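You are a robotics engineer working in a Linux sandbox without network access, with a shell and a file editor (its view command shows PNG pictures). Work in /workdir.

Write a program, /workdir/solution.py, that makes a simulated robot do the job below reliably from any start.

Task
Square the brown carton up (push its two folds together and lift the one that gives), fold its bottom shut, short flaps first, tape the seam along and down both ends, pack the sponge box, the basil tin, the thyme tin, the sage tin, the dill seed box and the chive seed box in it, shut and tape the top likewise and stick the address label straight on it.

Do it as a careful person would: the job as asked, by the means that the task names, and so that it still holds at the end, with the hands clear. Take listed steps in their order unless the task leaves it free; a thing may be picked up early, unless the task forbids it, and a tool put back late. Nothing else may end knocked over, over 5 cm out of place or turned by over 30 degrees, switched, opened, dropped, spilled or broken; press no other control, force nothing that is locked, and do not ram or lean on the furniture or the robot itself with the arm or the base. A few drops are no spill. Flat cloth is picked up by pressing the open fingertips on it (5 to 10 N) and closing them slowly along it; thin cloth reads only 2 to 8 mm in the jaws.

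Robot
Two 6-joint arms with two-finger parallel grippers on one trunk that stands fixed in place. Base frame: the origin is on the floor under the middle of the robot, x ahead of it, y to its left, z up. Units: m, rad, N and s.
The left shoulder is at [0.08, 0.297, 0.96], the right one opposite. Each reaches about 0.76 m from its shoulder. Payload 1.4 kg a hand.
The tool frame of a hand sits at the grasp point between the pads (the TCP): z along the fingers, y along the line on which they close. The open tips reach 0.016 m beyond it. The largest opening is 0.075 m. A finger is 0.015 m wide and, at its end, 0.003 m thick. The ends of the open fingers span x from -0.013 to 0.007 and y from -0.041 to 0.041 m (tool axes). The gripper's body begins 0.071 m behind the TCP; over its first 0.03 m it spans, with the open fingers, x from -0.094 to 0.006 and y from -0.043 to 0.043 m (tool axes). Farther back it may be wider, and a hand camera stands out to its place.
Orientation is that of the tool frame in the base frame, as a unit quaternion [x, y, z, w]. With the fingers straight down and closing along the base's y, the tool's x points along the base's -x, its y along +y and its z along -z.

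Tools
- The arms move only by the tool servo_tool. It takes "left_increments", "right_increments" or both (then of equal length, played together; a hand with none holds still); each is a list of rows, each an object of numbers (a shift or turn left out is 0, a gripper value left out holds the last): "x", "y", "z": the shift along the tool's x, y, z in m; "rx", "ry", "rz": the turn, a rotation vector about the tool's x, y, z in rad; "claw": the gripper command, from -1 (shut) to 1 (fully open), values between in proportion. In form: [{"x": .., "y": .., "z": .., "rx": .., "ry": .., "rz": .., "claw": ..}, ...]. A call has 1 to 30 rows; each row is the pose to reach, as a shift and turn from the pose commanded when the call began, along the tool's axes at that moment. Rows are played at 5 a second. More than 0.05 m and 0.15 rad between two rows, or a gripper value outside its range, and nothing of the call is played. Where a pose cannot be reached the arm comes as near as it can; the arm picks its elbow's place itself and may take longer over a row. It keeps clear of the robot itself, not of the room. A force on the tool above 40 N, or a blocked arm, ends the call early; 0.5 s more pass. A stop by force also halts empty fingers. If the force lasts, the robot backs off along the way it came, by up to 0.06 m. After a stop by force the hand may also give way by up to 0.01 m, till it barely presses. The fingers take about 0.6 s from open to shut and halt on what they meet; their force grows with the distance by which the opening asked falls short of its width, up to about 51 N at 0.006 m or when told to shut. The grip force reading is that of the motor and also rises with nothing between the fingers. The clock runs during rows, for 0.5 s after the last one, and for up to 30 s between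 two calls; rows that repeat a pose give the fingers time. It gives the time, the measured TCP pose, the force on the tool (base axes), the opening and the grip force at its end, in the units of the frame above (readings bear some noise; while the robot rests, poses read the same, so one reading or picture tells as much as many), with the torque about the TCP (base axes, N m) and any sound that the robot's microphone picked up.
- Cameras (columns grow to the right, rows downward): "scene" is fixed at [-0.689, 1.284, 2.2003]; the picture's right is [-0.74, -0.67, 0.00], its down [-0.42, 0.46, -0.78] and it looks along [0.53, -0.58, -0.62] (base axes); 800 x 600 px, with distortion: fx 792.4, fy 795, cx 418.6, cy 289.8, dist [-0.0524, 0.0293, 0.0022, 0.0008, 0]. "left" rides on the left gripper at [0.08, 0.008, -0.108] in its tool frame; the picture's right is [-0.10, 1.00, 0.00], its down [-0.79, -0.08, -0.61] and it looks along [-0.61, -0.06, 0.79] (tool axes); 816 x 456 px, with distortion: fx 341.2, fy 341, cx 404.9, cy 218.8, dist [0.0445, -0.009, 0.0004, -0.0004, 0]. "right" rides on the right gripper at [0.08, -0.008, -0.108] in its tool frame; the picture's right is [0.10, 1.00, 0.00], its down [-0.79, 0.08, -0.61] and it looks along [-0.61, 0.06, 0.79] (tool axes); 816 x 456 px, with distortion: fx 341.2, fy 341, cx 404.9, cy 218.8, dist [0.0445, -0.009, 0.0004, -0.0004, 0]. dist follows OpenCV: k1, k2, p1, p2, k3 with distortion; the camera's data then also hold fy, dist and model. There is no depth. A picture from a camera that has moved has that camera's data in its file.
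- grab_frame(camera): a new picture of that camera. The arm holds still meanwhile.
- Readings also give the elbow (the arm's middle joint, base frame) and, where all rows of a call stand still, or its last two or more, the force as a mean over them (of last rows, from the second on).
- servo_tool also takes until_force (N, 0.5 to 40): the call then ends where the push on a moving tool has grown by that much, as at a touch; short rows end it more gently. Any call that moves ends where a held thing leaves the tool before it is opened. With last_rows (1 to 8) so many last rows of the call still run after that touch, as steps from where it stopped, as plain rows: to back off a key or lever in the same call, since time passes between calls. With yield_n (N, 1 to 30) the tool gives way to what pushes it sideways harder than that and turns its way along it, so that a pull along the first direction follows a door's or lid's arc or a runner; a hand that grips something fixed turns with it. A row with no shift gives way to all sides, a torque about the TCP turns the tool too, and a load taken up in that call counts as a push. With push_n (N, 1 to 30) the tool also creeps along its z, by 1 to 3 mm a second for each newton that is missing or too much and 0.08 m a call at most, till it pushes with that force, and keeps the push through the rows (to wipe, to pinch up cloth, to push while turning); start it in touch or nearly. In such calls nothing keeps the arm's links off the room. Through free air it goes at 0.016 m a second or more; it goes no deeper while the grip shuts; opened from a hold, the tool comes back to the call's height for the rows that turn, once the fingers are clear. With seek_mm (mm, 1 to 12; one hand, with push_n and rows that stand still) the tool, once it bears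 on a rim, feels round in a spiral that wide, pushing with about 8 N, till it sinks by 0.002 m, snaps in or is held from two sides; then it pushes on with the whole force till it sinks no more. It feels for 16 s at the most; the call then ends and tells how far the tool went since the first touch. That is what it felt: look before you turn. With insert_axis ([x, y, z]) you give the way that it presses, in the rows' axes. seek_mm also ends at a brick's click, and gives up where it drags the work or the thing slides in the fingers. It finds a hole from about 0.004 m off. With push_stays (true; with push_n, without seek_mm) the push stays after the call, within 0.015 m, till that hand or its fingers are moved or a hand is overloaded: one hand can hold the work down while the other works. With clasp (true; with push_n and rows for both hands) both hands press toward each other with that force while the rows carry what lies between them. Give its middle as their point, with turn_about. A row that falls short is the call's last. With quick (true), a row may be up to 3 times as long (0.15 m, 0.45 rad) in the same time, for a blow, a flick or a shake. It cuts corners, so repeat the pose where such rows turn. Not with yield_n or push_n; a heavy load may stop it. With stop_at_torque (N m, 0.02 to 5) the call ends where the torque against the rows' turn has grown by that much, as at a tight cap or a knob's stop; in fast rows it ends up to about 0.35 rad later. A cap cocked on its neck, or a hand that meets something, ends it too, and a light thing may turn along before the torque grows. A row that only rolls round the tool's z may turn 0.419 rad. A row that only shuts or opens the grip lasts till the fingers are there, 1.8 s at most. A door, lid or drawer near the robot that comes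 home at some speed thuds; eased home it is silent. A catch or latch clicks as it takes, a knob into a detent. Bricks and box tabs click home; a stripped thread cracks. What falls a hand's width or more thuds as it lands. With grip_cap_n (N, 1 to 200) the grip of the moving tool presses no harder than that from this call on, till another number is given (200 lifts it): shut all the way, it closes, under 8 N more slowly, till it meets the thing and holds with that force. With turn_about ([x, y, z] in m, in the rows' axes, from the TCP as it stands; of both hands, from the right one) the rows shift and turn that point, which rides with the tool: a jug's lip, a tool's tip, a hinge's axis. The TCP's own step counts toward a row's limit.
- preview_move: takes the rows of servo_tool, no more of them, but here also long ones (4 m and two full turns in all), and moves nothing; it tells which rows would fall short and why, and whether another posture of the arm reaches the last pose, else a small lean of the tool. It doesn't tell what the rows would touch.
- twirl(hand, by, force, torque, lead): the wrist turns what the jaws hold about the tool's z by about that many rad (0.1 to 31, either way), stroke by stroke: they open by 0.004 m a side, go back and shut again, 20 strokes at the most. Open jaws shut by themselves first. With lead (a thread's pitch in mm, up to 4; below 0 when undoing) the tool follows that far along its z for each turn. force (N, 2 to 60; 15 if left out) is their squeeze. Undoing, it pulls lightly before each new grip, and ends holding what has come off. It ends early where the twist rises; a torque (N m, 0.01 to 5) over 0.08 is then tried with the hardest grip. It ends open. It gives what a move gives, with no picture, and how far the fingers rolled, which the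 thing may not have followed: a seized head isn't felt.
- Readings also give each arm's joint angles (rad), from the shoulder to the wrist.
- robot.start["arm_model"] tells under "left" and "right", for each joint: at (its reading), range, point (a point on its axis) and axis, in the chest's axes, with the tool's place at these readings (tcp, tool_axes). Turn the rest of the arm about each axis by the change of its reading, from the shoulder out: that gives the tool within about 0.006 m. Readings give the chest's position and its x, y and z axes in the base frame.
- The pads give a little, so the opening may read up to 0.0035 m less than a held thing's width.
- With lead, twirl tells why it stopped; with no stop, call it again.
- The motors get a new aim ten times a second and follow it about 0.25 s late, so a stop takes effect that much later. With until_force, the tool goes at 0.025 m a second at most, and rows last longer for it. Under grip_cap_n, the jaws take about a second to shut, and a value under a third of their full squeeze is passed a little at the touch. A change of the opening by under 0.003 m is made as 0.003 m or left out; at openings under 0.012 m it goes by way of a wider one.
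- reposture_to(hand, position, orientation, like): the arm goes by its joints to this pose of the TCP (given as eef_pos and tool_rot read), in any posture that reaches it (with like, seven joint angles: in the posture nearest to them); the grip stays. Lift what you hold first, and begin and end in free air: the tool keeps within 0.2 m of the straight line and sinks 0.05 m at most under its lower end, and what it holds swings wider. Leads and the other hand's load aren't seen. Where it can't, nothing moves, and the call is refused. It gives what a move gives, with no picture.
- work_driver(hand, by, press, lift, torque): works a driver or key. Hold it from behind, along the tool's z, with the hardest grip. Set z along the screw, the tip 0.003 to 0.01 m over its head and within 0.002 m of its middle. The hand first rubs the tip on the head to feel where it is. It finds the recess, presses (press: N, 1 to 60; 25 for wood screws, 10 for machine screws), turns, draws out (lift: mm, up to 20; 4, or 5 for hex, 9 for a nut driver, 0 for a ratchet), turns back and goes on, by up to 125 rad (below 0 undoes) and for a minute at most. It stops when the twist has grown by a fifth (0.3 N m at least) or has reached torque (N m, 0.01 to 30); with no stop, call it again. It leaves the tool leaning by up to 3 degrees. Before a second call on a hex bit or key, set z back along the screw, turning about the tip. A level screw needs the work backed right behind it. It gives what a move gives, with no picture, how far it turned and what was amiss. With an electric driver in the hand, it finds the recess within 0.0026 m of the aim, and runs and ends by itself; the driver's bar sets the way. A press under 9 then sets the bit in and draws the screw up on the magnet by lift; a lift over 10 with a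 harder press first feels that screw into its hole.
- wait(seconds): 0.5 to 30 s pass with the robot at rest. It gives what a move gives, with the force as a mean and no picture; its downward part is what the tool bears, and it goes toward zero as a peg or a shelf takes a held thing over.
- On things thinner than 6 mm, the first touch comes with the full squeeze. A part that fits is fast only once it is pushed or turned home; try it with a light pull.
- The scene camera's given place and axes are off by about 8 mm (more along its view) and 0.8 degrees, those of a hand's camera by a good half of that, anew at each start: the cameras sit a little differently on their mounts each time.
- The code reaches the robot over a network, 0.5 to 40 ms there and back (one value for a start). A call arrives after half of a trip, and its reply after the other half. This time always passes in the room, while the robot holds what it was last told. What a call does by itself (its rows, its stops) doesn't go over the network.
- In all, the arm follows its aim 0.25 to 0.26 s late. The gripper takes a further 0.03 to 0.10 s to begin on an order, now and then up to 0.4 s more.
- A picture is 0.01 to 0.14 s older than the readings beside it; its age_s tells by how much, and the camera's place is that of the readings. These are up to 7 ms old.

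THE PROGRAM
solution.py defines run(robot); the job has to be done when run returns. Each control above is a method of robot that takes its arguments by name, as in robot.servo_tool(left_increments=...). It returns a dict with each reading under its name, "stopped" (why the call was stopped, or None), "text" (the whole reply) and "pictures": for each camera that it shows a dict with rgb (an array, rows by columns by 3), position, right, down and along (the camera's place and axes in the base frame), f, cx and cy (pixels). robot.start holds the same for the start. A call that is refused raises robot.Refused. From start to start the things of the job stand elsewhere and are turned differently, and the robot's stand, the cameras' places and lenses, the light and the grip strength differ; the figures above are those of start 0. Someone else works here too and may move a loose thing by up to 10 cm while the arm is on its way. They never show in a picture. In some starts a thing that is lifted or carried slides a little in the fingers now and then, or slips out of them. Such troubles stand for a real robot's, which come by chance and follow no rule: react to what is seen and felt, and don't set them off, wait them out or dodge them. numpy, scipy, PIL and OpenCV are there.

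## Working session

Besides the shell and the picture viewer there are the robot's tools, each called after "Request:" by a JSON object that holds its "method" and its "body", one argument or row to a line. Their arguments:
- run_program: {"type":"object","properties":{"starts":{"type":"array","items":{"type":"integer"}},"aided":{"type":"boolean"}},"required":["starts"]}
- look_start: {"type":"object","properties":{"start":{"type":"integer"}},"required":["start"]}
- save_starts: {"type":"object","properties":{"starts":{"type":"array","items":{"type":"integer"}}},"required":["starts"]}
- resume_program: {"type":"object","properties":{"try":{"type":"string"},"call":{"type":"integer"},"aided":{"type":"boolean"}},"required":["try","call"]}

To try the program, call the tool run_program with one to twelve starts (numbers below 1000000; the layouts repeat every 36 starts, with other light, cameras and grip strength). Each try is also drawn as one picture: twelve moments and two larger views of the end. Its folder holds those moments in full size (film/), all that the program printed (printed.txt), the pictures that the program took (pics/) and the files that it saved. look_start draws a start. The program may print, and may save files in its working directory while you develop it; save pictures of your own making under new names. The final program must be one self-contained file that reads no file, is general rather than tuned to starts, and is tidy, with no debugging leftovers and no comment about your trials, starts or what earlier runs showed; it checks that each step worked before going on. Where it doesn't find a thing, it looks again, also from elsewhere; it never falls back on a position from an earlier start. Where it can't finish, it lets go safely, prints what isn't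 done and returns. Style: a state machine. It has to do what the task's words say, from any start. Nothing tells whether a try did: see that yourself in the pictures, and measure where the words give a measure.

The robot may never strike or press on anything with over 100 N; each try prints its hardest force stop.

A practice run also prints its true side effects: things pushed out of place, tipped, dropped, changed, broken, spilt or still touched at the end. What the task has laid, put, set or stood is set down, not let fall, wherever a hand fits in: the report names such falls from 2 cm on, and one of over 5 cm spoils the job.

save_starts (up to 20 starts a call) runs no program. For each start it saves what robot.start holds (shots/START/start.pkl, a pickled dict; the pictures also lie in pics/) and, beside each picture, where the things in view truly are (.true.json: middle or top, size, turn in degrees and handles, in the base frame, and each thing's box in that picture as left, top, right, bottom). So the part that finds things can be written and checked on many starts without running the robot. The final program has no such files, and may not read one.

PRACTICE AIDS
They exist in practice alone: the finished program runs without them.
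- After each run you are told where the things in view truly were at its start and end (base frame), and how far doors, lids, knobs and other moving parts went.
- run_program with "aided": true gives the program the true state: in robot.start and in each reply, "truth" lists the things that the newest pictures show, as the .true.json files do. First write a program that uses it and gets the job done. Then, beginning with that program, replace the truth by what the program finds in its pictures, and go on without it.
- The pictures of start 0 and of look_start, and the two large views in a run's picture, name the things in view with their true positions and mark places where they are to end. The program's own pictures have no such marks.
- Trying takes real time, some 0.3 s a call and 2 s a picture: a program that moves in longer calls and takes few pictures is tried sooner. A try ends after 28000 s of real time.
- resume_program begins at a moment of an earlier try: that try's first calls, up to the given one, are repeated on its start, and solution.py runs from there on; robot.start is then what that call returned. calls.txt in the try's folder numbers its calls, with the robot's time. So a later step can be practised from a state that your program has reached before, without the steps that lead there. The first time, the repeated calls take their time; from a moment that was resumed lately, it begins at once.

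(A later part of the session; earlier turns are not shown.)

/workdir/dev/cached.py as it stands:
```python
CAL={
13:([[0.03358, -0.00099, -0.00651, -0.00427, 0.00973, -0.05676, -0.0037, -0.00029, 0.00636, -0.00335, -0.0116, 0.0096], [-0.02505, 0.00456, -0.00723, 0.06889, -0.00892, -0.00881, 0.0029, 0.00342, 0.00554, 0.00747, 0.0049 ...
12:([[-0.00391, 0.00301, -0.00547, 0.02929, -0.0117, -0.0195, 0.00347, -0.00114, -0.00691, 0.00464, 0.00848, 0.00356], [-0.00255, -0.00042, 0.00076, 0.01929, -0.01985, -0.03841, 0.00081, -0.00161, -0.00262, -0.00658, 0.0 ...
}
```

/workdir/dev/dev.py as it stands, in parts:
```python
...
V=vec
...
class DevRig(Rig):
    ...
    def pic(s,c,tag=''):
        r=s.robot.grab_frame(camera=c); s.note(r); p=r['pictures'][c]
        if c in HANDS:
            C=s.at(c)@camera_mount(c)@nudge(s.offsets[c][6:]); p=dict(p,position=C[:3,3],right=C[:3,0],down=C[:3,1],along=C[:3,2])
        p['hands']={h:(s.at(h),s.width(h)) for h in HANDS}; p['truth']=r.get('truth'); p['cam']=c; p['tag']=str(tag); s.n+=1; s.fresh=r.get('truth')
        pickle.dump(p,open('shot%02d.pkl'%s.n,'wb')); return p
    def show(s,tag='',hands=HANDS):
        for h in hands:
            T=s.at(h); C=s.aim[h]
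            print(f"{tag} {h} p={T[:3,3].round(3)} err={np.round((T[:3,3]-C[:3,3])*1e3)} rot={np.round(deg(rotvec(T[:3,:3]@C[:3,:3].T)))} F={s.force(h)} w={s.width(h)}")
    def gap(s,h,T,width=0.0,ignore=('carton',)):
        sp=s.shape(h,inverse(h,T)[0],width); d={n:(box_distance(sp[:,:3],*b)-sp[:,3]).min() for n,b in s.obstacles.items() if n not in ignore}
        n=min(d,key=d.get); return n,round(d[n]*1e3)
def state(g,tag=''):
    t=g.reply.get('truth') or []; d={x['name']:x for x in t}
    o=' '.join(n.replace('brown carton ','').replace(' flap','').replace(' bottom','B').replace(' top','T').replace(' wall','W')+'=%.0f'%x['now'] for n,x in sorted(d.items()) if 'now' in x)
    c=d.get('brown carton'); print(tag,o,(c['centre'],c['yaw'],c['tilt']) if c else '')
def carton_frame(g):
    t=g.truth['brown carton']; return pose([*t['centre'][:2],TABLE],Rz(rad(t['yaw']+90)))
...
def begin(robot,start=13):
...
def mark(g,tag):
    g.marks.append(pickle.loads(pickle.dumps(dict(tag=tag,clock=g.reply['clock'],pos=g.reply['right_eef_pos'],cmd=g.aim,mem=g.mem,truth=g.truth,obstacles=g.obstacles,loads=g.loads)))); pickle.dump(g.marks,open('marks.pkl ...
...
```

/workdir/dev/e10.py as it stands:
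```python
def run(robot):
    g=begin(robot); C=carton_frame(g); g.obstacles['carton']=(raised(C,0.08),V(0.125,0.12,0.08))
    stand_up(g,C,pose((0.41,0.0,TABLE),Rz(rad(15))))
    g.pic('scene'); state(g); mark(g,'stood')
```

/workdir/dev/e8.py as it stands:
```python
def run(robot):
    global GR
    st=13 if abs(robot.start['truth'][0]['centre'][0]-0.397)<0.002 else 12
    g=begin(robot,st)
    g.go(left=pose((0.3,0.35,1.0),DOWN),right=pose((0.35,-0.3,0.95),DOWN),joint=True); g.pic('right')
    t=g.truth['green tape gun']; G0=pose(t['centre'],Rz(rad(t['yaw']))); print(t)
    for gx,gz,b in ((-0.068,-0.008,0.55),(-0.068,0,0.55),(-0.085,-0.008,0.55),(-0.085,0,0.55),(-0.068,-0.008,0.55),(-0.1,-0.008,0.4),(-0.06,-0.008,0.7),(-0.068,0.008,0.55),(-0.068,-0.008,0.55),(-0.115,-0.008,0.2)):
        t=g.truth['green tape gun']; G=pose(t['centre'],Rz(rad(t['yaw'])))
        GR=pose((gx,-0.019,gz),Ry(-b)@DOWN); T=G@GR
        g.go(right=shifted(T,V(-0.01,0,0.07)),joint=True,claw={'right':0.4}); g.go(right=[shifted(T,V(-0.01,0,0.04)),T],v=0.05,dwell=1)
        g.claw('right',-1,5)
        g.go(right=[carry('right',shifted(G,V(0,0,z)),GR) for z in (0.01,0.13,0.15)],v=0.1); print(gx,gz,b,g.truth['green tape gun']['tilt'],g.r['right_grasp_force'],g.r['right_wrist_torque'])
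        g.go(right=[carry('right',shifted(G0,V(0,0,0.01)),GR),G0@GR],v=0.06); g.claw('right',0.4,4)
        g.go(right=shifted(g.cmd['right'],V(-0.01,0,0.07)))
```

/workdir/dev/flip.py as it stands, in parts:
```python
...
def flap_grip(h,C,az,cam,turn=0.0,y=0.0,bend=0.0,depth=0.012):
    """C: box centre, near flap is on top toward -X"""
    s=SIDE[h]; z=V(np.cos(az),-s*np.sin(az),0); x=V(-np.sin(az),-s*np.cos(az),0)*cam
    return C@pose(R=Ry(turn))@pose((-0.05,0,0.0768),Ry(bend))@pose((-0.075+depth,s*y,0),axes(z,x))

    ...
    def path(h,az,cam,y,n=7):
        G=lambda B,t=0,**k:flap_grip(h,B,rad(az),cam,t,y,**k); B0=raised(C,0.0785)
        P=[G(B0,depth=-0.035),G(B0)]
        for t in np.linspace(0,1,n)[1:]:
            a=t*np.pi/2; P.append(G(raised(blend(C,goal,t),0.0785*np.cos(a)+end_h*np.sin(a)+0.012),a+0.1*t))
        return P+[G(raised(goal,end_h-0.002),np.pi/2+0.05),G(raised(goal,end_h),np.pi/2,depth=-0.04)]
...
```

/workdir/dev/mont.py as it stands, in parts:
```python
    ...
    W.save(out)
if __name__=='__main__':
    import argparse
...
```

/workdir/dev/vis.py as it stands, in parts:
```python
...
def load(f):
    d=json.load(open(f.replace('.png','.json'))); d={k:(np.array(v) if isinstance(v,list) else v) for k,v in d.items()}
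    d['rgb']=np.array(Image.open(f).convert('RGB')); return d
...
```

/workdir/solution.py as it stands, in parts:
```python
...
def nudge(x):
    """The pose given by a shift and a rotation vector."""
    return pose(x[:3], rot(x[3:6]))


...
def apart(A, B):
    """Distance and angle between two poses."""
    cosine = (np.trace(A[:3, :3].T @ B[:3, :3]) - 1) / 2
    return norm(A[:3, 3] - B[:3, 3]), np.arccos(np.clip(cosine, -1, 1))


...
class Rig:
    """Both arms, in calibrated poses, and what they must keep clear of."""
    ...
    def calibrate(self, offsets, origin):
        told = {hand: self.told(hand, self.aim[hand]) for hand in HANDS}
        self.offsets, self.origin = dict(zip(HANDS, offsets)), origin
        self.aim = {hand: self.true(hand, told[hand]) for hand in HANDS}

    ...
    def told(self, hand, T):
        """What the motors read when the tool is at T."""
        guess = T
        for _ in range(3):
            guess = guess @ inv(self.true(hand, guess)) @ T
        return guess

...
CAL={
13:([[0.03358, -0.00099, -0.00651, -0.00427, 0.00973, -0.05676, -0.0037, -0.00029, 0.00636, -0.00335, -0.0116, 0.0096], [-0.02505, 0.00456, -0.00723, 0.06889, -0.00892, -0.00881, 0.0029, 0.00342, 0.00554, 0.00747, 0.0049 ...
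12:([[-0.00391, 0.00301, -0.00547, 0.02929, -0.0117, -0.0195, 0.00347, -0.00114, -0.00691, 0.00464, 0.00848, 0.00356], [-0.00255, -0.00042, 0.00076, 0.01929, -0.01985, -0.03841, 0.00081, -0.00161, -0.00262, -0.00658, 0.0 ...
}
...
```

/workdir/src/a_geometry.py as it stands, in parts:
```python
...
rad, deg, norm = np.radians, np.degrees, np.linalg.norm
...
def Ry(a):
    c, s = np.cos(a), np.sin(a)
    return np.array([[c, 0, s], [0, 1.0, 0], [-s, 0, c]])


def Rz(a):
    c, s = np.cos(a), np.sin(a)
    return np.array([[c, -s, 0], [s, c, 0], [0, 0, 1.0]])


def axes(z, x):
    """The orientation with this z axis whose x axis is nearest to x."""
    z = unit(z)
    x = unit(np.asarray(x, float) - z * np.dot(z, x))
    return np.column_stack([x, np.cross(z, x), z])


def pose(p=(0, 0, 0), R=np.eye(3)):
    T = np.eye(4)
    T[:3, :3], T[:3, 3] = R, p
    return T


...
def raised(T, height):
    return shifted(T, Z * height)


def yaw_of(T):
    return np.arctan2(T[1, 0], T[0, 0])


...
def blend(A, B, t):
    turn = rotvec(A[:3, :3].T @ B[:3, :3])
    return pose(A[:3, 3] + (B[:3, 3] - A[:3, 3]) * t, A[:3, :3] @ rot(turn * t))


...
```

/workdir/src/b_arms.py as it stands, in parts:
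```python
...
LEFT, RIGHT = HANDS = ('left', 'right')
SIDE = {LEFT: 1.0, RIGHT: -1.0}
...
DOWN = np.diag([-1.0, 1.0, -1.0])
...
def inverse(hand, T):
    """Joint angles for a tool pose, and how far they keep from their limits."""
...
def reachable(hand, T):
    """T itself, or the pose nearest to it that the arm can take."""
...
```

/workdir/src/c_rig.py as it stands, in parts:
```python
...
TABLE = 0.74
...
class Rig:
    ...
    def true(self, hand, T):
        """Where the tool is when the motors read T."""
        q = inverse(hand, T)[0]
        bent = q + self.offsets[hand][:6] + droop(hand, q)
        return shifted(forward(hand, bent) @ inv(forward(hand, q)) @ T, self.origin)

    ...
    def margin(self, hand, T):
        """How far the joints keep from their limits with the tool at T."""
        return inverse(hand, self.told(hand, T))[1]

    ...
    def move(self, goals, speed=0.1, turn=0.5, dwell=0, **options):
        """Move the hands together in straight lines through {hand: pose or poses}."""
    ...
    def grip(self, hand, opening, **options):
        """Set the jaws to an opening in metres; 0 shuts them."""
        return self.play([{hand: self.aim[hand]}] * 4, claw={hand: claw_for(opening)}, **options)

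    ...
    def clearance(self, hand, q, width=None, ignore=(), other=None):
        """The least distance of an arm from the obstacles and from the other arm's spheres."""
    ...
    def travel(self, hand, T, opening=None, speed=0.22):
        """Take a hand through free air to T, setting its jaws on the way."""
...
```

```bash
cd /workdir; cat src/a_geometry.py src/b_arms.py
```

```text
"""Square up a carton, tape its bottom, pack it, tape its top and label it."""
import itertools
import re
from dataclasses import dataclass, field

import cv2
import numpy as np
from scipy.linalg import block_diag
from scipy.optimize import least_squares
from scipy.spatial.distance import cdist
from scipy.spatial.transform import Rotation

# ------------------------------------------------------------------ geometry

rad, deg, norm = np.radians, np.degrees, np.linalg.norm
X, Y, Z = np.eye(3)


def vec(*values):
    return np.array(values, float)


def unit(v):
    return np.asarray(v, float) / norm(v)


def wrap(angle, period=2 * np.pi):
    return (angle + period / 2) % period - period / 2


def rot(v):
    return Rotation.from_rotvec(v).as_matrix()


def rotvec(R):
    return Rotation.from_matrix(R).as_rotvec()


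def Rx(a):
    c, s = np.cos(a), np.sin(a)
    return np.array([[1.0, 0, 0], [0, c, -s], [0, s, c]])


def Ry(a):
    c, s = np.cos(a), np.sin(a)
    return np.array([[c, 0, s], [0, 1.0, 0], [-s, 0, c]])


def Rz(a):
    c, s = np.cos(a), np.sin(a)
    return np.array([[c, -s, 0], [s, c, 0], [0, 0, 1.0]])


def axes(z, x):
    """The orientation with this z axis whose x axis is nearest to x."""
    z = unit(z)
    x = unit(np.asarray(x, float) - z * np.dot(z, x))
    return np.column_stack([x, np.cross(z, x), z])


def pose(p=(0, 0, 0), R=np.eye(3)):
    T = np.eye(4)
    T[:3, :3], T[:3, 3] = R, p
    return T


def nudge(x):
    """The pose given by a shift and a rotation vector."""
    return pose(x[:3], rot(x[3:6]))


def inv(T):
    return pose(-T[:3, :3].T @ T[:3, 3], T[:3, :3].T)


def apply(T, points):
    return np.asarray(points, float) @ T[:3, :3].T + T[:3, 3]


def shifted(T, d):
    return pose(T[:3, 3] + d, T[:3, :3])


def raised(T, height):
    return shifted(T, Z * height)


def yaw_of(T):
    return np.arctan2(T[1, 0], T[0, 0])


def apart(A, B):
    """Distance and angle between two poses."""
    cosine = (np.trace(A[:3, :3].T @ B[:3, :3]) - 1) / 2
    return norm(A[:3, 3] - B[:3, 3]), np.arccos(np.clip(cosine, -1, 1))


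def blend(A, B, t):
    turn = rotvec(A[:3, :3].T @ B[:3, :3])
    return pose(A[:3, 3] + (B[:3, 3] - A[:3, 3]) * t, A[:3, :3] @ rot(turn * t))


def grid(*ranges):
    return np.array(list(itertools.product(*ranges)), float)


def balls(points, radius=0.0):
    """Spheres as rows of x, y, z, radius."""
    points = np.atleast_2d(points)
    return np.c_[points, np.full(len(points), radius)]


def carried(T, spheres):
    return np.c_[apply(T, spheres[:, :3]), spheres[:, 3]]


def box_distance(points, T, half):
    """Signed distance of points from the box with pose T."""
    d = np.abs((points - T[:3, 3]) @ T[:3, :3]) - half
    return norm(np.maximum(d, 0), axis=1) + np.minimum(d.max(1), 0)


# ------------------------------------------------------------------ the arms

LEFT, RIGHT = HANDS = ('left', 'right')
SIDE = {LEFT: 1.0, RIGHT: -1.0}
OTHER = {LEFT: RIGHT, RIGHT: LEFT}
DOWN = np.diag([-1.0, 1.0, -1.0])
LIMITS = np.array([[-2.58, 3.02], [-1.536, 2.06], [0.035, 3.054], [-1.536, 1.536], [0.035, 3.107], [-2.06, 2.06]])
UPPER_ARM, FOREARM, WRIST_LINK = 0.264, vec(-0.06, 0, 0.245), 0.074
WRIST_TO_TCP = vec(0.044, 0, 0.1663)
FINGERTIP = vec(0, 0, 0.016)
JAW = 0.075
STIFFNESS = vec(350, 350, 300, 11, 10.5, 11)
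LEVERS = vec(0.45, 0.45, 0.35, 0.25, 0.2, 0.15)


def shoulder(hand):
    return vec(0.06, 0.3 * SIDE[hand], 0.96)


def chain(hand, q):
    """The joints' places, the wrist link's orientation and the tool pose."""
    mirror = -SIDE[hand]
    A = Rz(mirror * q[0])
    top = shoulder(hand) + 0.02 * A[:, 0]
    elbow = top + A @ Ry(q[1])[:, 2] * UPPER_ARM
    knuckle = elbow + A @ Ry(q[1] + q[2]) @ FOREARM
    link = A @ Ry(q[1] + q[2] + q[3])
    wrist = knuckle + link[:, 2] * WRIST_LINK
    R = link @ Rx(mirror * (q[4] - np.pi / 2)) @ Rz(mirror * q[5])
    return (top, elbow, knuckle, wrist), link, pose(wrist + R @ WRIST_TO_TCP, R)


def forward(hand, q):
    return chain(hand, q)[2]


def inverse(hand, T):
    """Joint angles for a tool pose, and how far they keep from their limits."""
    mirror, R = -SIDE[hand], T[:3, :3]
    wrist = T[:3, 3] - R @ WRIST_TO_TCP - shoulder(hand)
    azimuth = np.arctan2(wrist[1], wrist[0])
    M = Rz(-azimuth) @ R
    pitch = wrap(np.arctan2(M[0, 2], M[2, 2]) - 2.1) + 2.1
    out = np.hypot(*wrist[:2]) - 0.02 - WRIST_LINK * np.sin(pitch)
    up = wrist[2] - WRIST_LINK * np.cos(pitch)
    a, b, d = UPPER_ARM, norm(FOREARM), np.hypot(out, up)
    bend = np.arccos(np.clip((d * d - a * a - b * b) / (2 * a * b), -1, 1))
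    lift = np.arctan2(out, up) - np.arctan2(b * np.sin(bend), a + b * np.cos(bend))
    elbow = bend + np.arctan2(-FOREARM[0], FOREARM[2])
    swing = np.arcsin(np.clip(-M[1, 2], -1, 1))
    q = vec(mirror * azimuth, lift, elbow, pitch - lift - elbow, mirror * swing + np.pi / 2,
            mirror * np.arctan2(M[1, 0], M[1, 1]))
    return q, min((q - LIMITS[:, 0]).min(), (LIMITS[:, 1] - q).min(), (a + b - 0.002 - d) * 10)


def joint_axes(hand, q):
    (top, elbow, knuckle, wrist), link, T = chain(hand, q)
    mirror, across = -SIDE[hand], link[:, 1]
    origins = np.array([shoulder(hand), top, elbow, knuckle, wrist, wrist])
    return origins, np.array([mirror * Z, across, across, across, mirror * link[:, 0], mirror * T[:3, 2]]), T


def torques(hand, q, point, force):
    origins, directions, _ = joint_axes(hand, q)
    return np.cross(directions, point - origins) @ force


def droop(hand, q):
    """What the arm's own weight bends each joint beyond its reading."""
    origins, directions, T = joint_axes(hand, q)
    centres = np.r_[(origins[1:4] + origins[2:5]) / 2, [origins[4], origins[4] + T[:3, :3] @ vec(0.005, 0, 0.07)]]
    weights = 9.81 * vec(1.4, 1.0, 0.45, 0.4, 0.75) * (np.arange(1, 6) >= np.arange(6)[:, None])
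    moments = weights @ centres - weights.sum(1)[:, None] * origins
    torque = (np.cross(Z, moments) * directions).sum(1)
    return rad(vec(0, 0.03, 0.03, 0.3, 0.3, 0) * torque + vec(0, 0.05, 0.1, 0.15, 0.15, 0.15) * np.tanh(torque / 0.05))


def pressing(hand, T, force, point=FINGERTIP):
    """The pose to command so that the soft arm stands at T while a point of the tool exerts a force."""
    q = inverse(hand, T)[0]
    bent = q + torques(hand, q, apply(T, point), np.asarray(force, float)) / STIFFNESS
    return forward(hand, bent) @ inv(forward(hand, q)) @ T


def reachable(hand, T):
    """T itself, or the pose nearest to it that the arm can take."""
    q, margin = inverse(hand, T)
    if margin > 0.008:
        return T

    def miss(q):
        P = forward(hand, q)
        return np.r_[P[:3, 3] - T[:3, 3], 0.015 * rotvec(P[:3, :3] @ T[:3, :3].T)]

    low, high = LIMITS[:, 0] + 0.008, LIMITS[:, 1] - 0.008
    low[2] = 0.45
    return forward(hand, least_squares(miss, np.clip(q, low + 1e-4, high - 1e-4), bounds=(low, high), max_nfev=25).x)


def hand_shape(width):
    steps = np.linspace(0, 1, 7)[:, None]
    edges = [vec(x0, side * (width / 2 + y0), 0.016) * (1 - steps) + vec(x1, side * (width / 2 + y1), -0.056) * steps
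             for side in (-1, 1) for x0, x1 in ((0.007, 0.007), (-0.004, -0.045), (-0.014, -0.096))
             for y0, y1 in ((0, 0), (0.003, 0.028))]
    slide = 0.045 + 0.28 * width
    plate = grid(np.linspace(-0.094, 0.006, 5), np.linspace(-slide, slide, 5), (-0.06, -0.086))
    return np.r_[balls(np.concatenate(edges)), balls(plate),
                 balls(grid([-0.044], [0], (-0.11, -0.14, -0.17)), 0.032),
                 balls(grid((0, 0.025, 0.05), [0], [-0.123]), 0.012), balls(vec(0.088, 0, -0.12), 0.028)]


def arm_shape(hand, q):
    """Spheres around the links, without the hand."""
    (top, elbow, knuckle, wrist), link, T = chain(hand, q)
    steps = np.linspace(0, 1, 7)[:, None]
    return T, np.r_[balls(top + (elbow - top) * steps[2:], 0.05), balls(elbow + (knuckle - elbow) * steps[1:], 0.045),
                    balls(wrist - link[:, 0] * vec(0, 0.04, 0.07)[:, None], 0.036),
                    balls((knuckle + wrist) / 2 - link[:, 0] * 0.06, 0.036)]


def camera_mount(hand):
    side = SIDE[hand]
    return pose((0.08, 0.008 * side, -0.1077), axes((-0.609, -0.059 * side, 0.791), (-0.097 * side, 0.9953, 0)))
```

```bash
cd /workdir; cat src/c_rig.py dev/dev.py dev/flip.py dev/e10.py dev/mk.sh
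```

```text
# ------------------------------------------------------------------ moving

TABLE = 0.74
ROW_TIME = 0.2


class Trouble(Exception):
    """A step did not work."""


class Rig:
    """Both arms, in calibrated poses, and what they must keep clear of."""

    def __init__(self, robot):
        self.robot = robot
        self.reply = robot.start
        self.offsets = {hand: np.zeros(12) for hand in HANDS}
        self.origin = np.zeros(3)
        self.aim = {hand: self.at(hand) for hand in HANDS}
        self.loads = {hand: np.zeros((0, 4)) for hand in HANDS}
        self.obstacles = {'table': (pose((0.7, 0, TABLE - 0.3)), vec(0.5, 1.2, 0.3)),
                          'stand': (pose((0, 0, 0.868)), vec(0.14, 0.48, 0.028)),
                          'column': (pose((0, 0, 0.5)), vec(0.1, 0.1, 0.35)),
                          'mast': (pose((-0.04, 0, 1.3)), vec(0.03, 0.03, 0.4))}
        self.random = np.random.default_rng(0)

    def calibrate(self, offsets, origin):
        told = {hand: self.told(hand, self.aim[hand]) for hand in HANDS}
        self.offsets, self.origin = dict(zip(HANDS, offsets)), origin
        self.aim = {hand: self.true(hand, told[hand]) for hand in HANDS}

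    def true(self, hand, T):
        """Where the tool is when the motors read T."""
        q = inverse(hand, T)[0]
        bent = q + self.offsets[hand][:6] + droop(hand, q)
        return shifted(forward(hand, bent) @ inv(forward(hand, q)) @ T, self.origin)

    def told(self, hand, T):
        """What the motors read when the tool is at T."""
        guess = T
        for _ in range(3):
            guess = guess @ inv(self.true(hand, guess)) @ T
        return guess

    def reading(self, hand):
        return pose(self.reply[hand + '_eef_pos'], Rotation.from_quat(self.reply[hand + '_tool_rot']).as_matrix())

    def at(self, hand):
        return self.true(hand, self.reading(hand))

    def width(self, hand):
        return self.reply[hand + '_gripper_width']

    def force(self, hand):
        return np.array(self.reply[hand + '_contact_force'])

    def margin(self, hand, T):
        """How far the joints keep from their limits with the tool at T."""
        return inverse(hand, self.told(hand, T))[1]

    def play(self, rows, claw=None, **options):
        """Play rows of {hand: pose}; false if the robot stopped early."""
        for first in range(0, len(rows), 30):
            part = rows[first:first + 30]
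            sent = {hand: [reachable(hand, self.told(hand, row[hand])) for row in part] for hand in part[0]}
            increments = {}
            for hand, poses in sent.items():
                back = inv(self.told(hand, self.aim[hand]))
                steps = [np.r_[D[:3, 3], rotvec(D[:3, :3])].tolist() for D in (back @ T for T in poses)]
                grip = {'claw': float(claw[hand])} if claw and hand in claw else {}
                increments[hand + '_increments'] = [dict(zip(('x', 'y', 'z', 'rx', 'ry', 'rz'), s), **grip) for s in steps]
            self.reply = self.robot.servo_tool(**increments, **options)
            short = re.search(r'out of reach.*?row (\d+)', self.reply['text'])
            for hand, poses in sent.items():
                last = poses[int(short.group(1)) - 1 if short else -1]
                self.aim[hand] = self.at(hand) if self.reply['stopped'] else self.true(hand, last)
            if self.reply['stopped'] or short:
                return False
        return True

    def move(self, goals, speed=0.1, turn=0.5, dwell=0, **options):
        """Move the hands together in straight lines through {hand: pose or poses}."""
        goals = {hand: goal if isinstance(goal, list) else [goal] for hand, goal in goals.items()}
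        rows, last = [], {hand: self.aim[hand] for hand in goals}
        for index in range(max(map(len, goals.values()))):
            goal = {hand: poses[min(index, len(poses) - 1)] for hand, poses in goals.items()}
            seconds = max(max(vec(*apart(last[hand], goal[hand])) / (speed, turn)) for hand in goals)
            count = max(1, int(np.ceil(seconds / ROW_TIME - 0.01)))
            rows += [{hand: blend(last[hand], goal[hand], k / count) for hand in goals} for k in range(1, count + 1)]
            last = goal
        return self.play(rows + [last] * dwell, **options)

    def grip(self, hand, opening, **options):
        """Set the jaws to an opening in metres; 0 shuts them."""
        return self.play([{hand: self.aim[hand]}] * 4, claw={hand: claw_for(opening)}, **options)

    def shape(self, hand, q, width=None):
        T, links = arm_shape(hand, q)
        tool = np.r_[hand_shape(self.width(hand) if width is None else width), self.loads[hand]]
        return np.r_[links, carried(T, tool)]

    def clearance(self, hand, q, width=None, ignore=(), other=None):
        """The least distance of an arm from the obstacles and from the other arm's spheres."""
        spheres = self.shape(hand, q, width)
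        gaps = [(box_distance(spheres[:, :3], *box) - spheres[:, 3]).min()
                for name, box in self.obstacles.items() if name not in ignore]
        if other is not None:
            gaps.append((cdist(spheres[:, :3], other[:, :3]) - spheres[:, 3:] - other[:, 3]).min() - 0.01)
        return min(gaps)

    def standing(self, hand):
        return self.shape(hand, inverse(hand, self.at(hand))[0])

    def plan(self, hand, start, goal, width):
        """Joint waypoints from start to goal that keep clear of everything, or None."""
        other = self.standing(OTHER[hand])
        ends = [(q, self.clearance(hand, q, width, other=other)) for q in (start, goal)]

        def length(a, b):
            return norm((a - b) * LEVERS, axis=-1)

        def free(a, b):
            for q in np.linspace(a, b, int(length(a, b) / 0.015) + 2)[1:]:
                need = min(0.035, *(gap + 0.15 * length(q, end) for end, gap in ends)) - 0.004
                if self.clearance(hand, q, width, other=other) < need:
                    return False
            return True

        if free(start, goal):
            return [start, goal]
        trees = [[start]], [[goal]]
        low = np.maximum(np.minimum(start, goal) - 0.9, LIMITS[:, 0] + 0.09)
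        high = np.minimum(np.maximum(start, goal) + 0.9, LIMITS[:, 1] - 0.09)
        for attempt in range(1500):
            grown, far = trees[attempt % 2], trees[1 - attempt % 2]
            sample = self.random.uniform(low, high)
            branch = min(grown, key=lambda path: length(path[-1], sample))
            q = branch[-1] + (sample - branch[-1]) * min(1, 0.12 / length(branch[-1], sample))
            if not free(branch[-1], q):
                continue
            grown.append(branch + [q])
            near = min(far, key=lambda path: length(path[-1], q))
            if free(q, near[-1]):
                path = (grown[-1] + near[::-1])[::-1 if attempt % 2 else 1]
                short = [start]
                while len(path) > 1:
                    skip = next(k for k in range(len(path) - 1, 0, -1) if k == 1 or free(path[0], path[k]))
                    path = path[skip:]
                    short.append(path[0])
                return short
        return None

    def travel(self, hand, T, opening=None, speed=0.22):
        """Take a hand through free air to T, setting its jaws on the way."""
        T = self.true(hand, reachable(hand, self.told(hand, T)))
        width = max(self.width(hand), opening or 0)
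        path = self.plan(hand, inverse(hand, self.aim[hand])[0], inverse(hand, T)[0], width)
        if path is None:
            raise Trouble(f'no free way for the {hand} hand')
        rows = []
        for a, b in zip(path, path[1:]):
            fine = [forward(hand, q) for q in np.linspace(a, b, 21)]
            seconds = 20 * max(max(vec(*apart(A, B)) / (speed, 3 * speed)) for A, B in zip(fine, fine[1:]))
            pace = np.ones(int(seconds / ROW_TIME) + 3)
            pace[[1, -2]], pace[[0, -1]] = 0.7, 0.35
            rows += [{hand: forward(hand, a + (b - a) * t)} for t in np.cumsum(pace) / pace.sum()]
        if not self.play(rows, claw=None if opening is None else {hand: claw_for(opening)}):
            raise Trouble(f'the {hand} hand was stopped on its way')


def claw_for(opening):
    return float(np.clip(2 * opening / JAW - 1, -1, 1))


# ---- development overlay
import pickle,glob,time
np.set_printoptions(precision=4, suppress=True, linewidth=200)
V=vec
def small(x): return nudge(x)
class DevRig(Rig):
    def __init__(s,robot):
        s.truth={}; s.n=0; s.mem={}; s.marks=[]; Rig.__init__(s,robot); s.note(robot.start)
    def note(s,r):
        for t in r.get('truth') or []: s.truth[t['name']]=t
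    def play(s,rows,**k):
        for h in rows[0]:
            m=min(s.margin(h,r[h]) for r in rows[::3]+rows[-1:])
            if m<-0.02: print('  limit',h,round(m,2))
        ok=Rig.play(s,rows,**k); s.note(s.reply)
        if not ok: print('  STOP',s.reply['clock'],s.reply['stopped'],[f'{x}: {s.reply[x]}' for x in s.reply if 'reach' in x])
        if s.reply.get('sound'): print('  sound',s.reply['clock'],s.reply['sound'])
        return ok
    def pic(s,c,tag=''):
        r=s.robot.grab_frame(camera=c); s.note(r); p=r['pictures'][c]
        if c in HANDS:
            C=s.at(c)@camera_mount(c)@nudge(s.offsets[c][6:]); p=dict(p,position=C[:3,3],right=C[:3,0],down=C[:3,1],along=C[:3,2])
        p['hands']={h:(s.at(h),s.width(h)) for h in HANDS}; p['truth']=r.get('truth'); p['cam']=c; p['tag']=str(tag); s.n+=1; s.fresh=r.get('truth')
        pickle.dump(p,open('shot%02d.pkl'%s.n,'wb')); return p
    def show(s,tag='',hands=HANDS):
        for h in hands:
            T=s.at(h); C=s.aim[h]
            print(f"{tag} {h} p={T[:3,3].round(3)} err={np.round((T[:3,3]-C[:3,3])*1e3)} rot={np.round(deg(rotvec(T[:3,:3]@C[:3,:3].T)))} F={s.force(h)} w={s.width(h)}")
    def gap(s,h,T,width=0.0,ignore=('carton',)):
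        sp=s.shape(h,inverse(h,T)[0],width); d={n:(box_distance(sp[:,:3],*b)-sp[:,3]).min() for n,b in s.obstacles.items() if n not in ignore}
        n=min(d,key=d.get); return n,round(d[n]*1e3)
def state(g,tag=''):
    t=g.reply.get('truth') or []; d={x['name']:x for x in t}
    o=' '.join(n.replace('brown carton ','').replace(' flap','').replace(' bottom','B').replace(' top','T').replace(' wall','W')+'=%.0f'%x['now'] for n,x in sorted(d.items()) if 'now' in x)
    c=d.get('brown carton'); print(tag,o,(c['centre'],c['yaw'],c['tilt']) if c else '')
def carton_frame(g):
    t=g.truth['brown carton']; return pose([*t['centre'][:2],TABLE],Rz(rad(t['yaw']+90)))
def tip(C,p,R,off=FINGERTIP): return C@pose(p,R)@pose(-V(*off))
def world13(g):
    o=g.obstacles
    for n,t in g.truth.items():
        if n.endswith((' tin',' box','board')): o[n]=(pose(t['centre'],Rz(rad(t['yaw']))),V(*t['size'])/2)
    o['gun']=(pose((0.465,-0.31,0.778)),V(0.095,0.063,0.029)); o['handle']=(pose((0.32,-0.33,0.778)),V(0.065,0.013,0.018))
    o['feeder']=(pose((0.42,-0.449,0.787)),V(0.08,0.06,0.038))
    o['poster']=(pose((0.59,0.095,0.74),Rz(rad(16))@Ry(0.33))@pose((0.1,0,0.15)),V(0.1,0.22,0.16)); o['wall']=(pose((0.5,-0.8,1.2)),V(1,0.18,1))
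def begin(robot,start=13):
    g=DevRig(robot); g.calibrate(np.array(CAL[start][0]),V(*CAL[start][1]))
    if robot.start['clock']>0:
        for f in sorted(glob.glob(f'/workdir/runs/*_start{start}/marks.pkl'),reverse=True):
            m=[x for x in pickle.load(open(f,'rb')) if abs(x['clock']-robot.start['clock'])<0.45 and np.allclose(x['pos'],robot.start['right_eef_pos'],atol=2e-3)]
            if m:
                m=m[-1]; g.aim=m['cmd']; g.mem=m['mem']; g.truth={**m['truth'],**g.truth}; print(' resumed',f[14:17],m['tag']); world13(g)
                g.obstacles={**m.get('obstacles',{}),**{k:g.obstacles[k] for k in ('stand','column','mast','poster')}} if 'obstacles' in m else g.obstacles; g.loads=m.get('loads',g.loads); break
        else: raise SystemExit('no mark')
    else: world13(g)
    return g
def mark(g,tag):
    g.marks.append(pickle.loads(pickle.dumps(dict(tag=tag,clock=g.reply['clock'],pos=g.reply['right_eef_pos'],cmd=g.aim,mem=g.mem,truth=g.truth,obstacles=g.obstacles,loads=g.loads)))); pickle.dump(g.marks,open('marks.pkl','wb')); print('MARK',tag,g.reply['clock'])
def lookat(h,eye,target,roll):
    f=unit(V(*target)-V(*eye)); return pose(eye,axes(f,np.cross(Z+1e-3*X,f))@Rz(roll))@inv(camera_mount(h))
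def peek(g,h,eye,target,tag=''):
    """camera at eye with the target in the free part of the picture"""
    other=g.standing(OTHER[h]); best=[]
    for a in np.arange(0,6.28,0.2):
        T=lookat(h,eye,target,a)@camera_mount(h)@pose(R=Rx(-0.3))@inv(camera_mount(h)); q,m=inverse(h,T)
        best.append((min(m-0.08,0)*3+min(g.clearance(h,q,other=other),0.04)*10-0.02*norm(q-inverse(h,g.aim[h])[0]),a,T))
    sc,a,T=max(best,key=lambda x:x[0]); g.travel(h,T); return g.pic(h,tag)
def clasp(h,C,phi,turn=0.0,gap=0.0,F=0.0,tau=rad(32),off=(0,0,0)):
    s=SIDE[h]; z=V(np.cos(tau),-s*np.sin(tau),0); x=V(-np.sin(tau),-s*np.cos(tau),0)
    T=C@pose(R=Ry(turn))@pose(V(0,s*(0.1135+gap),0)+off,Ry(phi)@axes(z,x))@pose((-0.007,0,-0.016))
    return pressing(h,T,C[:3,:3]@V(0,-s*F,0.0),(0.007,0,0.016))
def flip(g,xy,yaw,z0,z1,xy1=None,phi=rad(27),off=(0,0,0),w=0.05,F=7):
    xy1=xy if xy1 is None else xy1
    at=lambda z,t=0,yw=yaw:pose((*(V(*xy)*(1-t)+V(*xy1)*t),TABLE+z),Rz(yw*(1-t)))
    both=lambda C,**k:{h:clasp(h,C,phi,off=off,**k) for h in HANDS}
    for P in (both(at(z0),gap=0.02),both(at(z1,1),turn=np.pi/2,gap=0.02)): print([(g.gap(h,P[h],w),round(g.margin(h,P[h]),2)) for h in HANDS])
    for h,T in both(at(z0+0.02),gap=0.03).items(): g.travel(h,T,w)
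    g.move(both(at(z0),gap=0.015),speed=0.08)
    g.move(both(at(z0),F=F),speed=0.04,dwell=2); g.show('clasp'); state(g)
    g.move(both(at(z0+0.03),F=F),speed=0.05); g.show('lift'); state(g); g.pic('scene')
    P=[both(at(z,t),turn=t*np.pi/2,F=F) for z,t in ((0.15,0.2),(0.165,0.4),(0.165,0.6),(0.155,0.8),(z1+0.015,1))]
    g.move({h:[p[h] for p in P] for h in HANDS},speed=0.08,dwell=1); g.show('turned'); state(g); g.pic('scene')
    g.move(both(at(z1-0.002,1),turn=np.pi/2,F=F),speed=0.03,dwell=1); state(g)
    g.move(both(at(z1,1),turn=np.pi/2,gap=0.02),speed=0.05); state(g)
def pinch(h,C,phi,turn=0.0,splay=0.0,zoff=-0.03,depth=0.012,shear=0.0):
    """C: box centre, bottom toward -X"""
    s=SIDE[h]
    return C@pose(R=Ry(turn))@pose((-0.05,s*0.11,s*shear),Rz(-s*splay))@pose((-0.075+depth,0,zoff),Ry(phi-np.pi/2)@DOWN)
def flap_grip(h,C,az,cam,turn=0.0,y=0.0,bend=0.0,depth=0.012):
    """C: box centre, near flap is on top toward -X"""
    s=SIDE[h]; z=V(np.cos(az),-s*np.sin(az),0); x=V(-np.sin(az),-s*np.cos(az),0)*cam
    return C@pose(R=Ry(turn))@pose((-0.05,0,0.0768),Ry(bend))@pose((-0.075+depth,s*y,0),axes(z,x))

def stand_up(g,C,goal,end_h=0.125):
    def path(h,az,cam,y,n=7):
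        G=lambda B,t=0,**k:flap_grip(h,B,rad(az),cam,t,y,**k); B0=raised(C,0.0785)
        P=[G(B0,depth=-0.035),G(B0)]
        for t in np.linspace(0,1,n)[1:]:
            a=t*np.pi/2; P.append(G(raised(blend(C,goal,t),0.0785*np.cos(a)+end_h*np.sin(a)+0.012),a+0.1*t))
        return P+[G(raised(goal,end_h-0.002),np.pi/2+0.05),G(raised(goal,end_h),np.pi/2,depth=-0.04)]
    def cost(h,*k):
        c=0
        for T in path(h,*k,n=3)[1:-2]:
            P=g.true(h,reachable(h,g.told(h,T))); c=max(c,np.arccos(np.clip(P[:3,1]@T[:3,1],-1,1))+0.3*apart(P,T)[1]+20*max(0,0.015-g.clearance(h,inverse(h,P)[0],0.03,ignore=('carton',))))
        return c
    t0=time.time(); c,h,*k=min((cost(h,az,cam,y),h,az,cam,y) for h in HANDS for az in (20,40,60) for cam in (1,-1) for y in (-0.05,0.0,0.05)); print(deg(c),h,k,time.time()-t0)
    P=path(h,*k); o=OTHER[h]
    g.travel(o,pose((0.33,0.3*SIDE[o],0.98),DOWN))
    g.travel(h,P[0],0.045); g.move({h:P[1]},speed=0.05,dwell=1); g.show('at',[h]); g.grip(h,0); g.show('grip',[h]); state(g)
    g.move({h:P[2:5]},speed=0.08); state(g); g.move({h:P[5:8]},speed=0.08,dwell=1); state(g); g.show('turned',[h]); g.pic('scene')
    g.move({h:P[8]},speed=0.03,dwell=1); state(g); g.show('down',[h])
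    g.grip(h,0.04); state(g); g.move({h:P[9]}); state(g)
    g.obstacles['carton']=(raised(goal,0.125),V(0.08,0.115,0.125))
    g.travel(h,pose((0.33,0.3*SIDE[h],0.98),DOWN))
def run(robot):
    g=begin(robot); C=carton_frame(g); g.obstacles['carton']=(raised(C,0.08),V(0.125,0.12,0.08))
    stand_up(g,C,pose((0.41,0.0,TABLE),Rz(rad(15))))
    g.pic('scene'); state(g); mark(g,'stood')
#!/bin/bash
cd /workdir; cat src/[a-c]_*.py dev/cached.py dev/dev.py "$@" > solution.py
```

```bash
cd /workdir; cat > dev/fake.py <<'EOF'
"""offline kinematic robot: python dev/fake.py RUN TAG  (runs solution.py from that mark)"""
import sys,pickle,os,numpy as np,time
from scipy.spatial.transform import Rotation as Ro
sys.path.insert(0,'/workdir'); import solution as S
class Fake:
    Refused=RuntimeError
    def __init__(s,run,tag):
        start=int(run.split('start')[1]); m=[x for x in pickle.load(open(f'/workdir/runs/{run}/marks.pkl','rb')) if x['tag']==tag][-1]
        s.clock=m['clock']; s.T={h:np.eye(4) for h in S.HANDS}; s.w={h:0.0 for h in S.HANDS}; s.truth=list(m['truth'].values()); s.start=s.rep()
        g=S.Rig(s); g.calibrate(np.array(S.CAL[start][0]),np.array(S.CAL[start][1]))
        s.T={h:g.told(h,m['cmd'][h]) for h in S.HANDS}; s.start=s.rep(); s.start['right_eef_pos']=m['pos']; s.log=[]
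    def rep(s):
        r=dict(clock=s.clock,stopped=None,text='',truth=s.truth)
        for h,T in s.T.items():
            r[h+'_eef_pos']=T[:3,3].tolist(); r[h+'_tool_rot']=Ro.from_matrix(T[:3,:3]).as_quat().tolist(); r[h+'_gripper_width']=s.w[h]; r[h+'_contact_force']=[0,0,0]; r[h+'_grasp_force']=0; r[h+'_wrist_torque']=[0,0,0]
        return r
    def servo_tool(s,**k):
        for h in S.HANDS:
            rows=k.get(h+'_increments')
            if not rows: continue
            last=T0=s.T[h]
            for r in rows:
                T=T0@S.nudge([r.get(a,0) for a in ('x','y','z','rx','ry','rz')]); d,a=S.apart(last,T); last=T
                if d>0.05 or a>0.15: print('  FAKE: row too long',h,round(d,3),round(a,3))
                if 'claw' in r: s.w[h]=(r['claw']+1)*0.0375
            s.T[h]=T; n=len(rows)
        s.clock+=0.2*n+0.5; return s.rep()
    def wait(s,seconds): return s.rep()
    def grab_frame(s,camera):
        r=s.rep(); r['pictures']={camera:dict(rgb=np.zeros((4,4,3),np.uint8))}; return r
if __name__=='__main__':
    os.makedirs('/tmp/fake',exist_ok=True); os.chdir('/tmp/fake'); t=time.time(); r=Fake(sys.argv[1],sys.argv[2]); S.run(r); print('clock',r.clock,'cpu',time.time()-t)
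EOF
python -c "
import pickle
for m in pickle.load(open('runs/016_start13/marks.pkl','rb')): print(m['tag'],m['clock'])"; dev/mk.sh dev/flip.py dev/e10.py; python dev/fake.py 016_start13 $(python -c "
import pickle
print(pickle.load(open('runs/016_start13/marks.pkl','rb'))[-1]['tag'])") 2>&1 | tail -20; sed -n 20,30p runs/016_start13/calls.txt | cut -c1-150
```

```text
over 42.6
 resumed 016 over
11.392295770384793 right [60, 1, 0.05] 0.7093102931976318
Traceback (most recent call last):
  File "/workdir/dev/fake.py", line 32, in <module>
    os.makedirs('/tmp/fake',exist_ok=True); os.chdir('/tmp/fake'); t=time.time(); r=Fake(sys.argv[1],sys.argv[2]); S.run(r); print('clock',r.clock,'cpu',time.time()-t)
                                                                                                                   ~~~~~^^^
  File "/workdir/solution.py", line 542, in run
    stand_up(g,C,pose((0.41,0.0,TABLE),Rz(rad(15))))
    ~~~~~~~~^^^^^^^^^^^^^^^^^^^^^^^^^^^^^^^^^^^^^^^^
  File "/workdir/solution.py", line 534, in stand_up
    g.travel(h,P[0],0.045); g.move({h:P[1]},speed=0.05,dwell=1); g.show('at',[h]); g.grip(h,0); g.show('grip',[h]); state(g)
    ~~~~~~~~^^^^^^^^^^^^^^
  File "/workdir/solution.py", line 406, in travel
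    raise Trouble(f'no free way for the {hand} hand')
solution.Trouble: no free way for the right hand
20 35.7 s servo_tool
21 37.0 s servo_tool
22 38.4 s servo_tool
23 39.7 s servo_tool
24 41.1 s servo_tool
25 42.6 s servo_tool
26 42.7 s grab_frame
```

```bash
cd /workdir; cat > /tmp/t1.py <<'EOF'
import sys,os; sys.path.insert(0,'/workdir/dev'); sys.path.insert(0,'/workdir')
from fake import *; from solution import *
r=Fake('016_start13','over'); g=begin(r); C=carton_frame(g); g.obstacles['carton']=(raised(C,0.08),V(0.125,0.12,0.08))
h=RIGHT; T=flap_grip(h,raised(C,0.0785),rad(60),1,0,0.05,depth=-0.035)
print(T, g.margin(h,T)); P=g.true(h,reachable(h,g.told(h,T))); print(apart(P,T), inverse(h,P), g.gap(h,P,0.045,ignore=()))
for h in HANDS: print(h,g.aim[h][:3,3],inverse(h,g.aim[h]),g.gap(h,g.aim[h],0.045,ignore=()))
EOF
python /tmp/t1.py
```

```text
 resumed 016 over
[[-0.9272  0.      0.3746  0.2575]
 [ 0.3746  0.      0.9272 -0.0958]
 [ 0.      1.      0.      0.8953]
 [ 0.      0.      0.      1.    ]] -0.9148906353104667
(np.float64(0.004711416261295712), np.float64(0.18196413113294724)) (array([ 0.1815,  0.4017,  3.0013, -1.4893,  0.5236,  1.2685]), np.float64(0.04669624814315898)) ('carton', -7)
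left [0.3389 0.3494 0.9539] (array([-0.438 ,  0.1692,  1.8102,  1.1482,  1.0508, -0.2388]), np.float64(0.38779548224562577)) ('stand', 101)
right [ 0.4244 -0.2732  0.9566] (array([-0.1733,  0.547 ,  1.3307,  1.3234,  0.9279, -0.3012]), np.float64(0.21260365369071432)) ('stand', 89)
```

```bash
cd /workdir; cat > dev/flip1.py <<'EOF'
HALF=V(0.0785,0.1135,0.0535); FLAP=0.075
def panels(B,up=(0,0,0,0),down=True,skip=()):
    """thin boxes; flap order: near(-X), far(+X), left, right; angle>0 folds inward"""
    out={}
    for name,a,turn,d,w in zip(('near','far','left','right'),up,(np.pi,0,np.pi/2,-np.pi/2),(0.0768,0.0768,0.1118,0.1118),(0.1135,0.1135,0.0785,0.0785)):
        W=B@pose(R=Rz(turn))@pose((d,0,0))
        out[name+' wall']=(W@pose((0,0,-0.0375*down)),V(0.002,w,0.05+0.0375*down))
        out[name+' flap']=(W@pose((0,0,0.05),Ry(-a))@pose((0,0,0.0375)),V(0.002,w-0.003,0.0375))
    return {k:v for k,v in out.items() if k not in skip}
def cage(h,B,az,cam,y,tilt=0.0,drop=0.0,depth=0.014):
    """B: box frame whose +Z is the flap end; the +X flap is taken. tilt: tool leans out of the flap's plane"""
    s=SIDE[h]; z=V(0,-s*np.sin(az),-np.cos(az)); x=V(0,-s*np.cos(az),np.sin(az))*cam
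    return B@pose((0.0768,s*y,0.125),Ry(tilt))@pose((drop,0,-depth),axes(z,x))
def rise(C,goal,a,low=0.125,lift=0.0):
    """box frame when turned by a from lying at C to standing at goal"""
    t=np.clip(a/(np.pi/2),0,1)
    return raised(blend(C,goal,t),0.0785*np.cos(a)+low*np.sin(a)+lift)@pose(R=Ry(a-np.pi/2))
def rise_path(h,C,goal,az,cam,y,p0,low=0.125,w=0.04):
    out=[]
    B=rise(C,goal,0,low)
    out+=[(B,cage(h,B,az,cam,y,p0,0.0,-0.035),w),(B,cage(h,B,az,cam,y,p0,0.0),w)]
    for a in np.linspace(0,p0,3): B=rise(C,goal,a,low); out.append((B,cage(h,B,az,cam,y,p0-a,w/2),w))
    out.append((B,cage(h,B,az,cam,y),0.0))
    for a in np.linspace(p0,np.pi/2,6)[1:]: B=rise(C,goal,a,low,0.004); out.append((B,cage(h,B,az,cam,y),0.0))
    out.append((B,cage(h,B,az,cam,y,depth=-0.025),w))
    return out
EOF
dev/mk.sh dev/flip1.py; cat > /tmp/t1.py <<'EOF'
import sys,os; sys.path.insert(0,'/workdir/dev'); sys.path.insert(0,'/workdir')
from fake import *; from solution import *
r=Fake('016_start13','over'); g=begin(r); C=carton_frame(g); print(C[:3,3],deg(yaw_of(C))); base=dict(g.obstacles); base.pop('carton',None)
res=[]
for h,az,cam,y,p0 in itertools.product(HANDS,(-15,0,15,30),(1,-1),(-0.04,0,0.04),(15,25,35)):
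    ms=[];cs=[]
    for B,T,w in rise_path(h,C,pose((0.41,0,TABLE),Rz(rad(10))),rad(az),cam,y,rad(p0)):
        g.obstacles={**base,**panels(B,skip=('far flap',))}
        ms.append(g.margin(h,T)); cs.append(g.clearance(h,inverse(h,T)[0],w))
    res.append((min(min(ms),min(cs)*10),h,az,cam,y,p0,np.round(ms,2),np.round(np.array(cs)*1e3)))
res.sort(key=lambda x:-x[0])
for x in res[:8]: print(*x[:6]); print('    ',*x[6:])
EOF
python /tmp/t1.py
```

```text
 resumed 016 over
[ 0.409 -0.024  0.74 ] 8.0
0.029896390888145552 left 30 -1 0.04 25
     [0.57 0.53 0.55 0.62 0.72 0.67 0.94 1.1  0.84 0.6  0.24 0.03] [ 4. 25. 35. 45. 44. 44. 44. 44. 44. 44. 44. 66.]
0.029896390888145552 left 30 -1 0.04 35
     [0.64 0.59 0.62 0.77 0.92 0.86 1.1  0.98 0.77 0.56 0.24 0.03] [20. 30. 29. 43. 44. 44. 44. 44. 44. 44. 44. 66.]
-0.10706923241758304 right 30 1 0 25
     [-0.08  0.05  0.09  0.24  0.3   0.3   0.25  0.22  0.21  0.22  0.11 -0.11] [26. -2. -2. -2. -2. -2. -2. -2. -2. -2. -2. 22.]
-0.10706923241758304 right 30 1 0 35
     [ 0.05  0.12  0.18  0.24  0.26  0.26  0.23  0.21  0.21  0.22  0.11 -0.11] [33. -2. -2. -2. -2. -2. -2. -2. -2. -2. -2. 22.]
-0.12496257387845655 right 30 1 -0.04 25
     [ 0.03  0.14  0.17  0.23  0.25  0.24  0.18  0.14  0.12  0.13  0.05 -0.12] [20. 29. 30. 29. 29. 29. 29. 29. 29. 29. 29. 40.]
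-0.12496257387845655 right 30 1 -0.04 35
     [ 0.05  0.12  0.13  0.16  0.2   0.19  0.15  0.13  0.12  0.13  0.05 -0.12] [28. 29. 25. 30. 29. 29. 29. 29. 29. 29. 29. 40.]
-0.1448549708742561 left 30 -1 0.04 15
     [0.49 0.45 0.49 0.51 0.55 0.52 0.78 1.08 0.92 0.63 0.24 0.03] [-14.   3.  22.  44.  44.  44.  44.  44.  44.  44.  44.  66.]
-0.15709599751505454 right 30 1 0.04 25
     [-0.15 -0.02  0.03  0.19  0.37  0.3   0.33  0.31  0.31  0.31  0.15 -0.16] [32.  2.  2.  2.  2.  2.  2.  2.  2.  2.  2. 17.]
```

```bash
cd /workdir; cat > dev/e10.py <<'EOF'
def stand_up(g,C,goal,low=0.125):
    h=LEFT; path=rise_path(h,C,goal,rad(30),-1,0.04,rad(30),low); P=[T for B,T,w in path]
    g.travel(RIGHT,pose((0.33,-0.25,0.98),DOWN))
    g.travel(h,P[0],0.04); g.move({h:P[1]},speed=0.05,dwell=1); g.show('at',[h]); state(g)
    g.move({h:P[2:5]},speed=0.06); state(g); g.pic('scene')
    g.move({h:P[5]},speed=0.03,claw={h:-1},dwell=3); g.show('grip',[h]); state(g)
    g.move({h:P[6:9]},speed=0.08); state(g); g.move({h:P[9:11]},speed=0.08,dwell=1); state(g); g.show('turned',[h]); g.pic('scene')
    g.move({h:raised(P[10],-0.006)},speed=0.03,dwell=1); state(g); g.show('down',[h])
    g.grip(h,0.04); state(g); g.move({h:P[11]}); state(g)
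    g.obstacles['carton']=(raised(goal,0.125),V(0.08,0.115,0.125))
    g.travel(h,pose((0.33,0.3*SIDE[h],0.98),DOWN))
def run(robot):
    g=begin(robot); C=carton_frame(g); g.obstacles['carton']=(raised(C,0.08),V(0.125,0.12,0.08))
    stand_up(g,C,pose((0.41,0.0,TABLE),Rz(rad(10))))
    g.pic('scene'); state(g); mark(g,'stood')
EOF
dev/mk.sh dev/flip1.py dev/e10.py; python dev/fake.py 016_start13 over 2>&1 | cut -c1-120 | grep -v "^ back" | tail
```

```text
 resumed 016 over
at left p=[ 0.292 -0.     0.888] err=[-0.  0. -0.] rot=[ 0.  0. -0.] F=[0 0 0] w=0.04
grip left p=[0.346 0.015 0.992] err=[ 0.  0. -0.] rot=[ 0.  0. -0.] F=[0 0 0] w=0.0
turned left p=[0.479 0.053 0.98 ] err=[-0.  0. -0.] rot=[ 0.  0. -0.] F=[0 0 0] w=0.0
down left p=[0.479 0.053 0.974] err=[-0.  0. -0.] rot=[ 0.  0. -0.] F=[0 0 0] w=0.0
MARK stood 69.69999999999999
clock 69.69999999999999 cpu 0.6389389038085938
```

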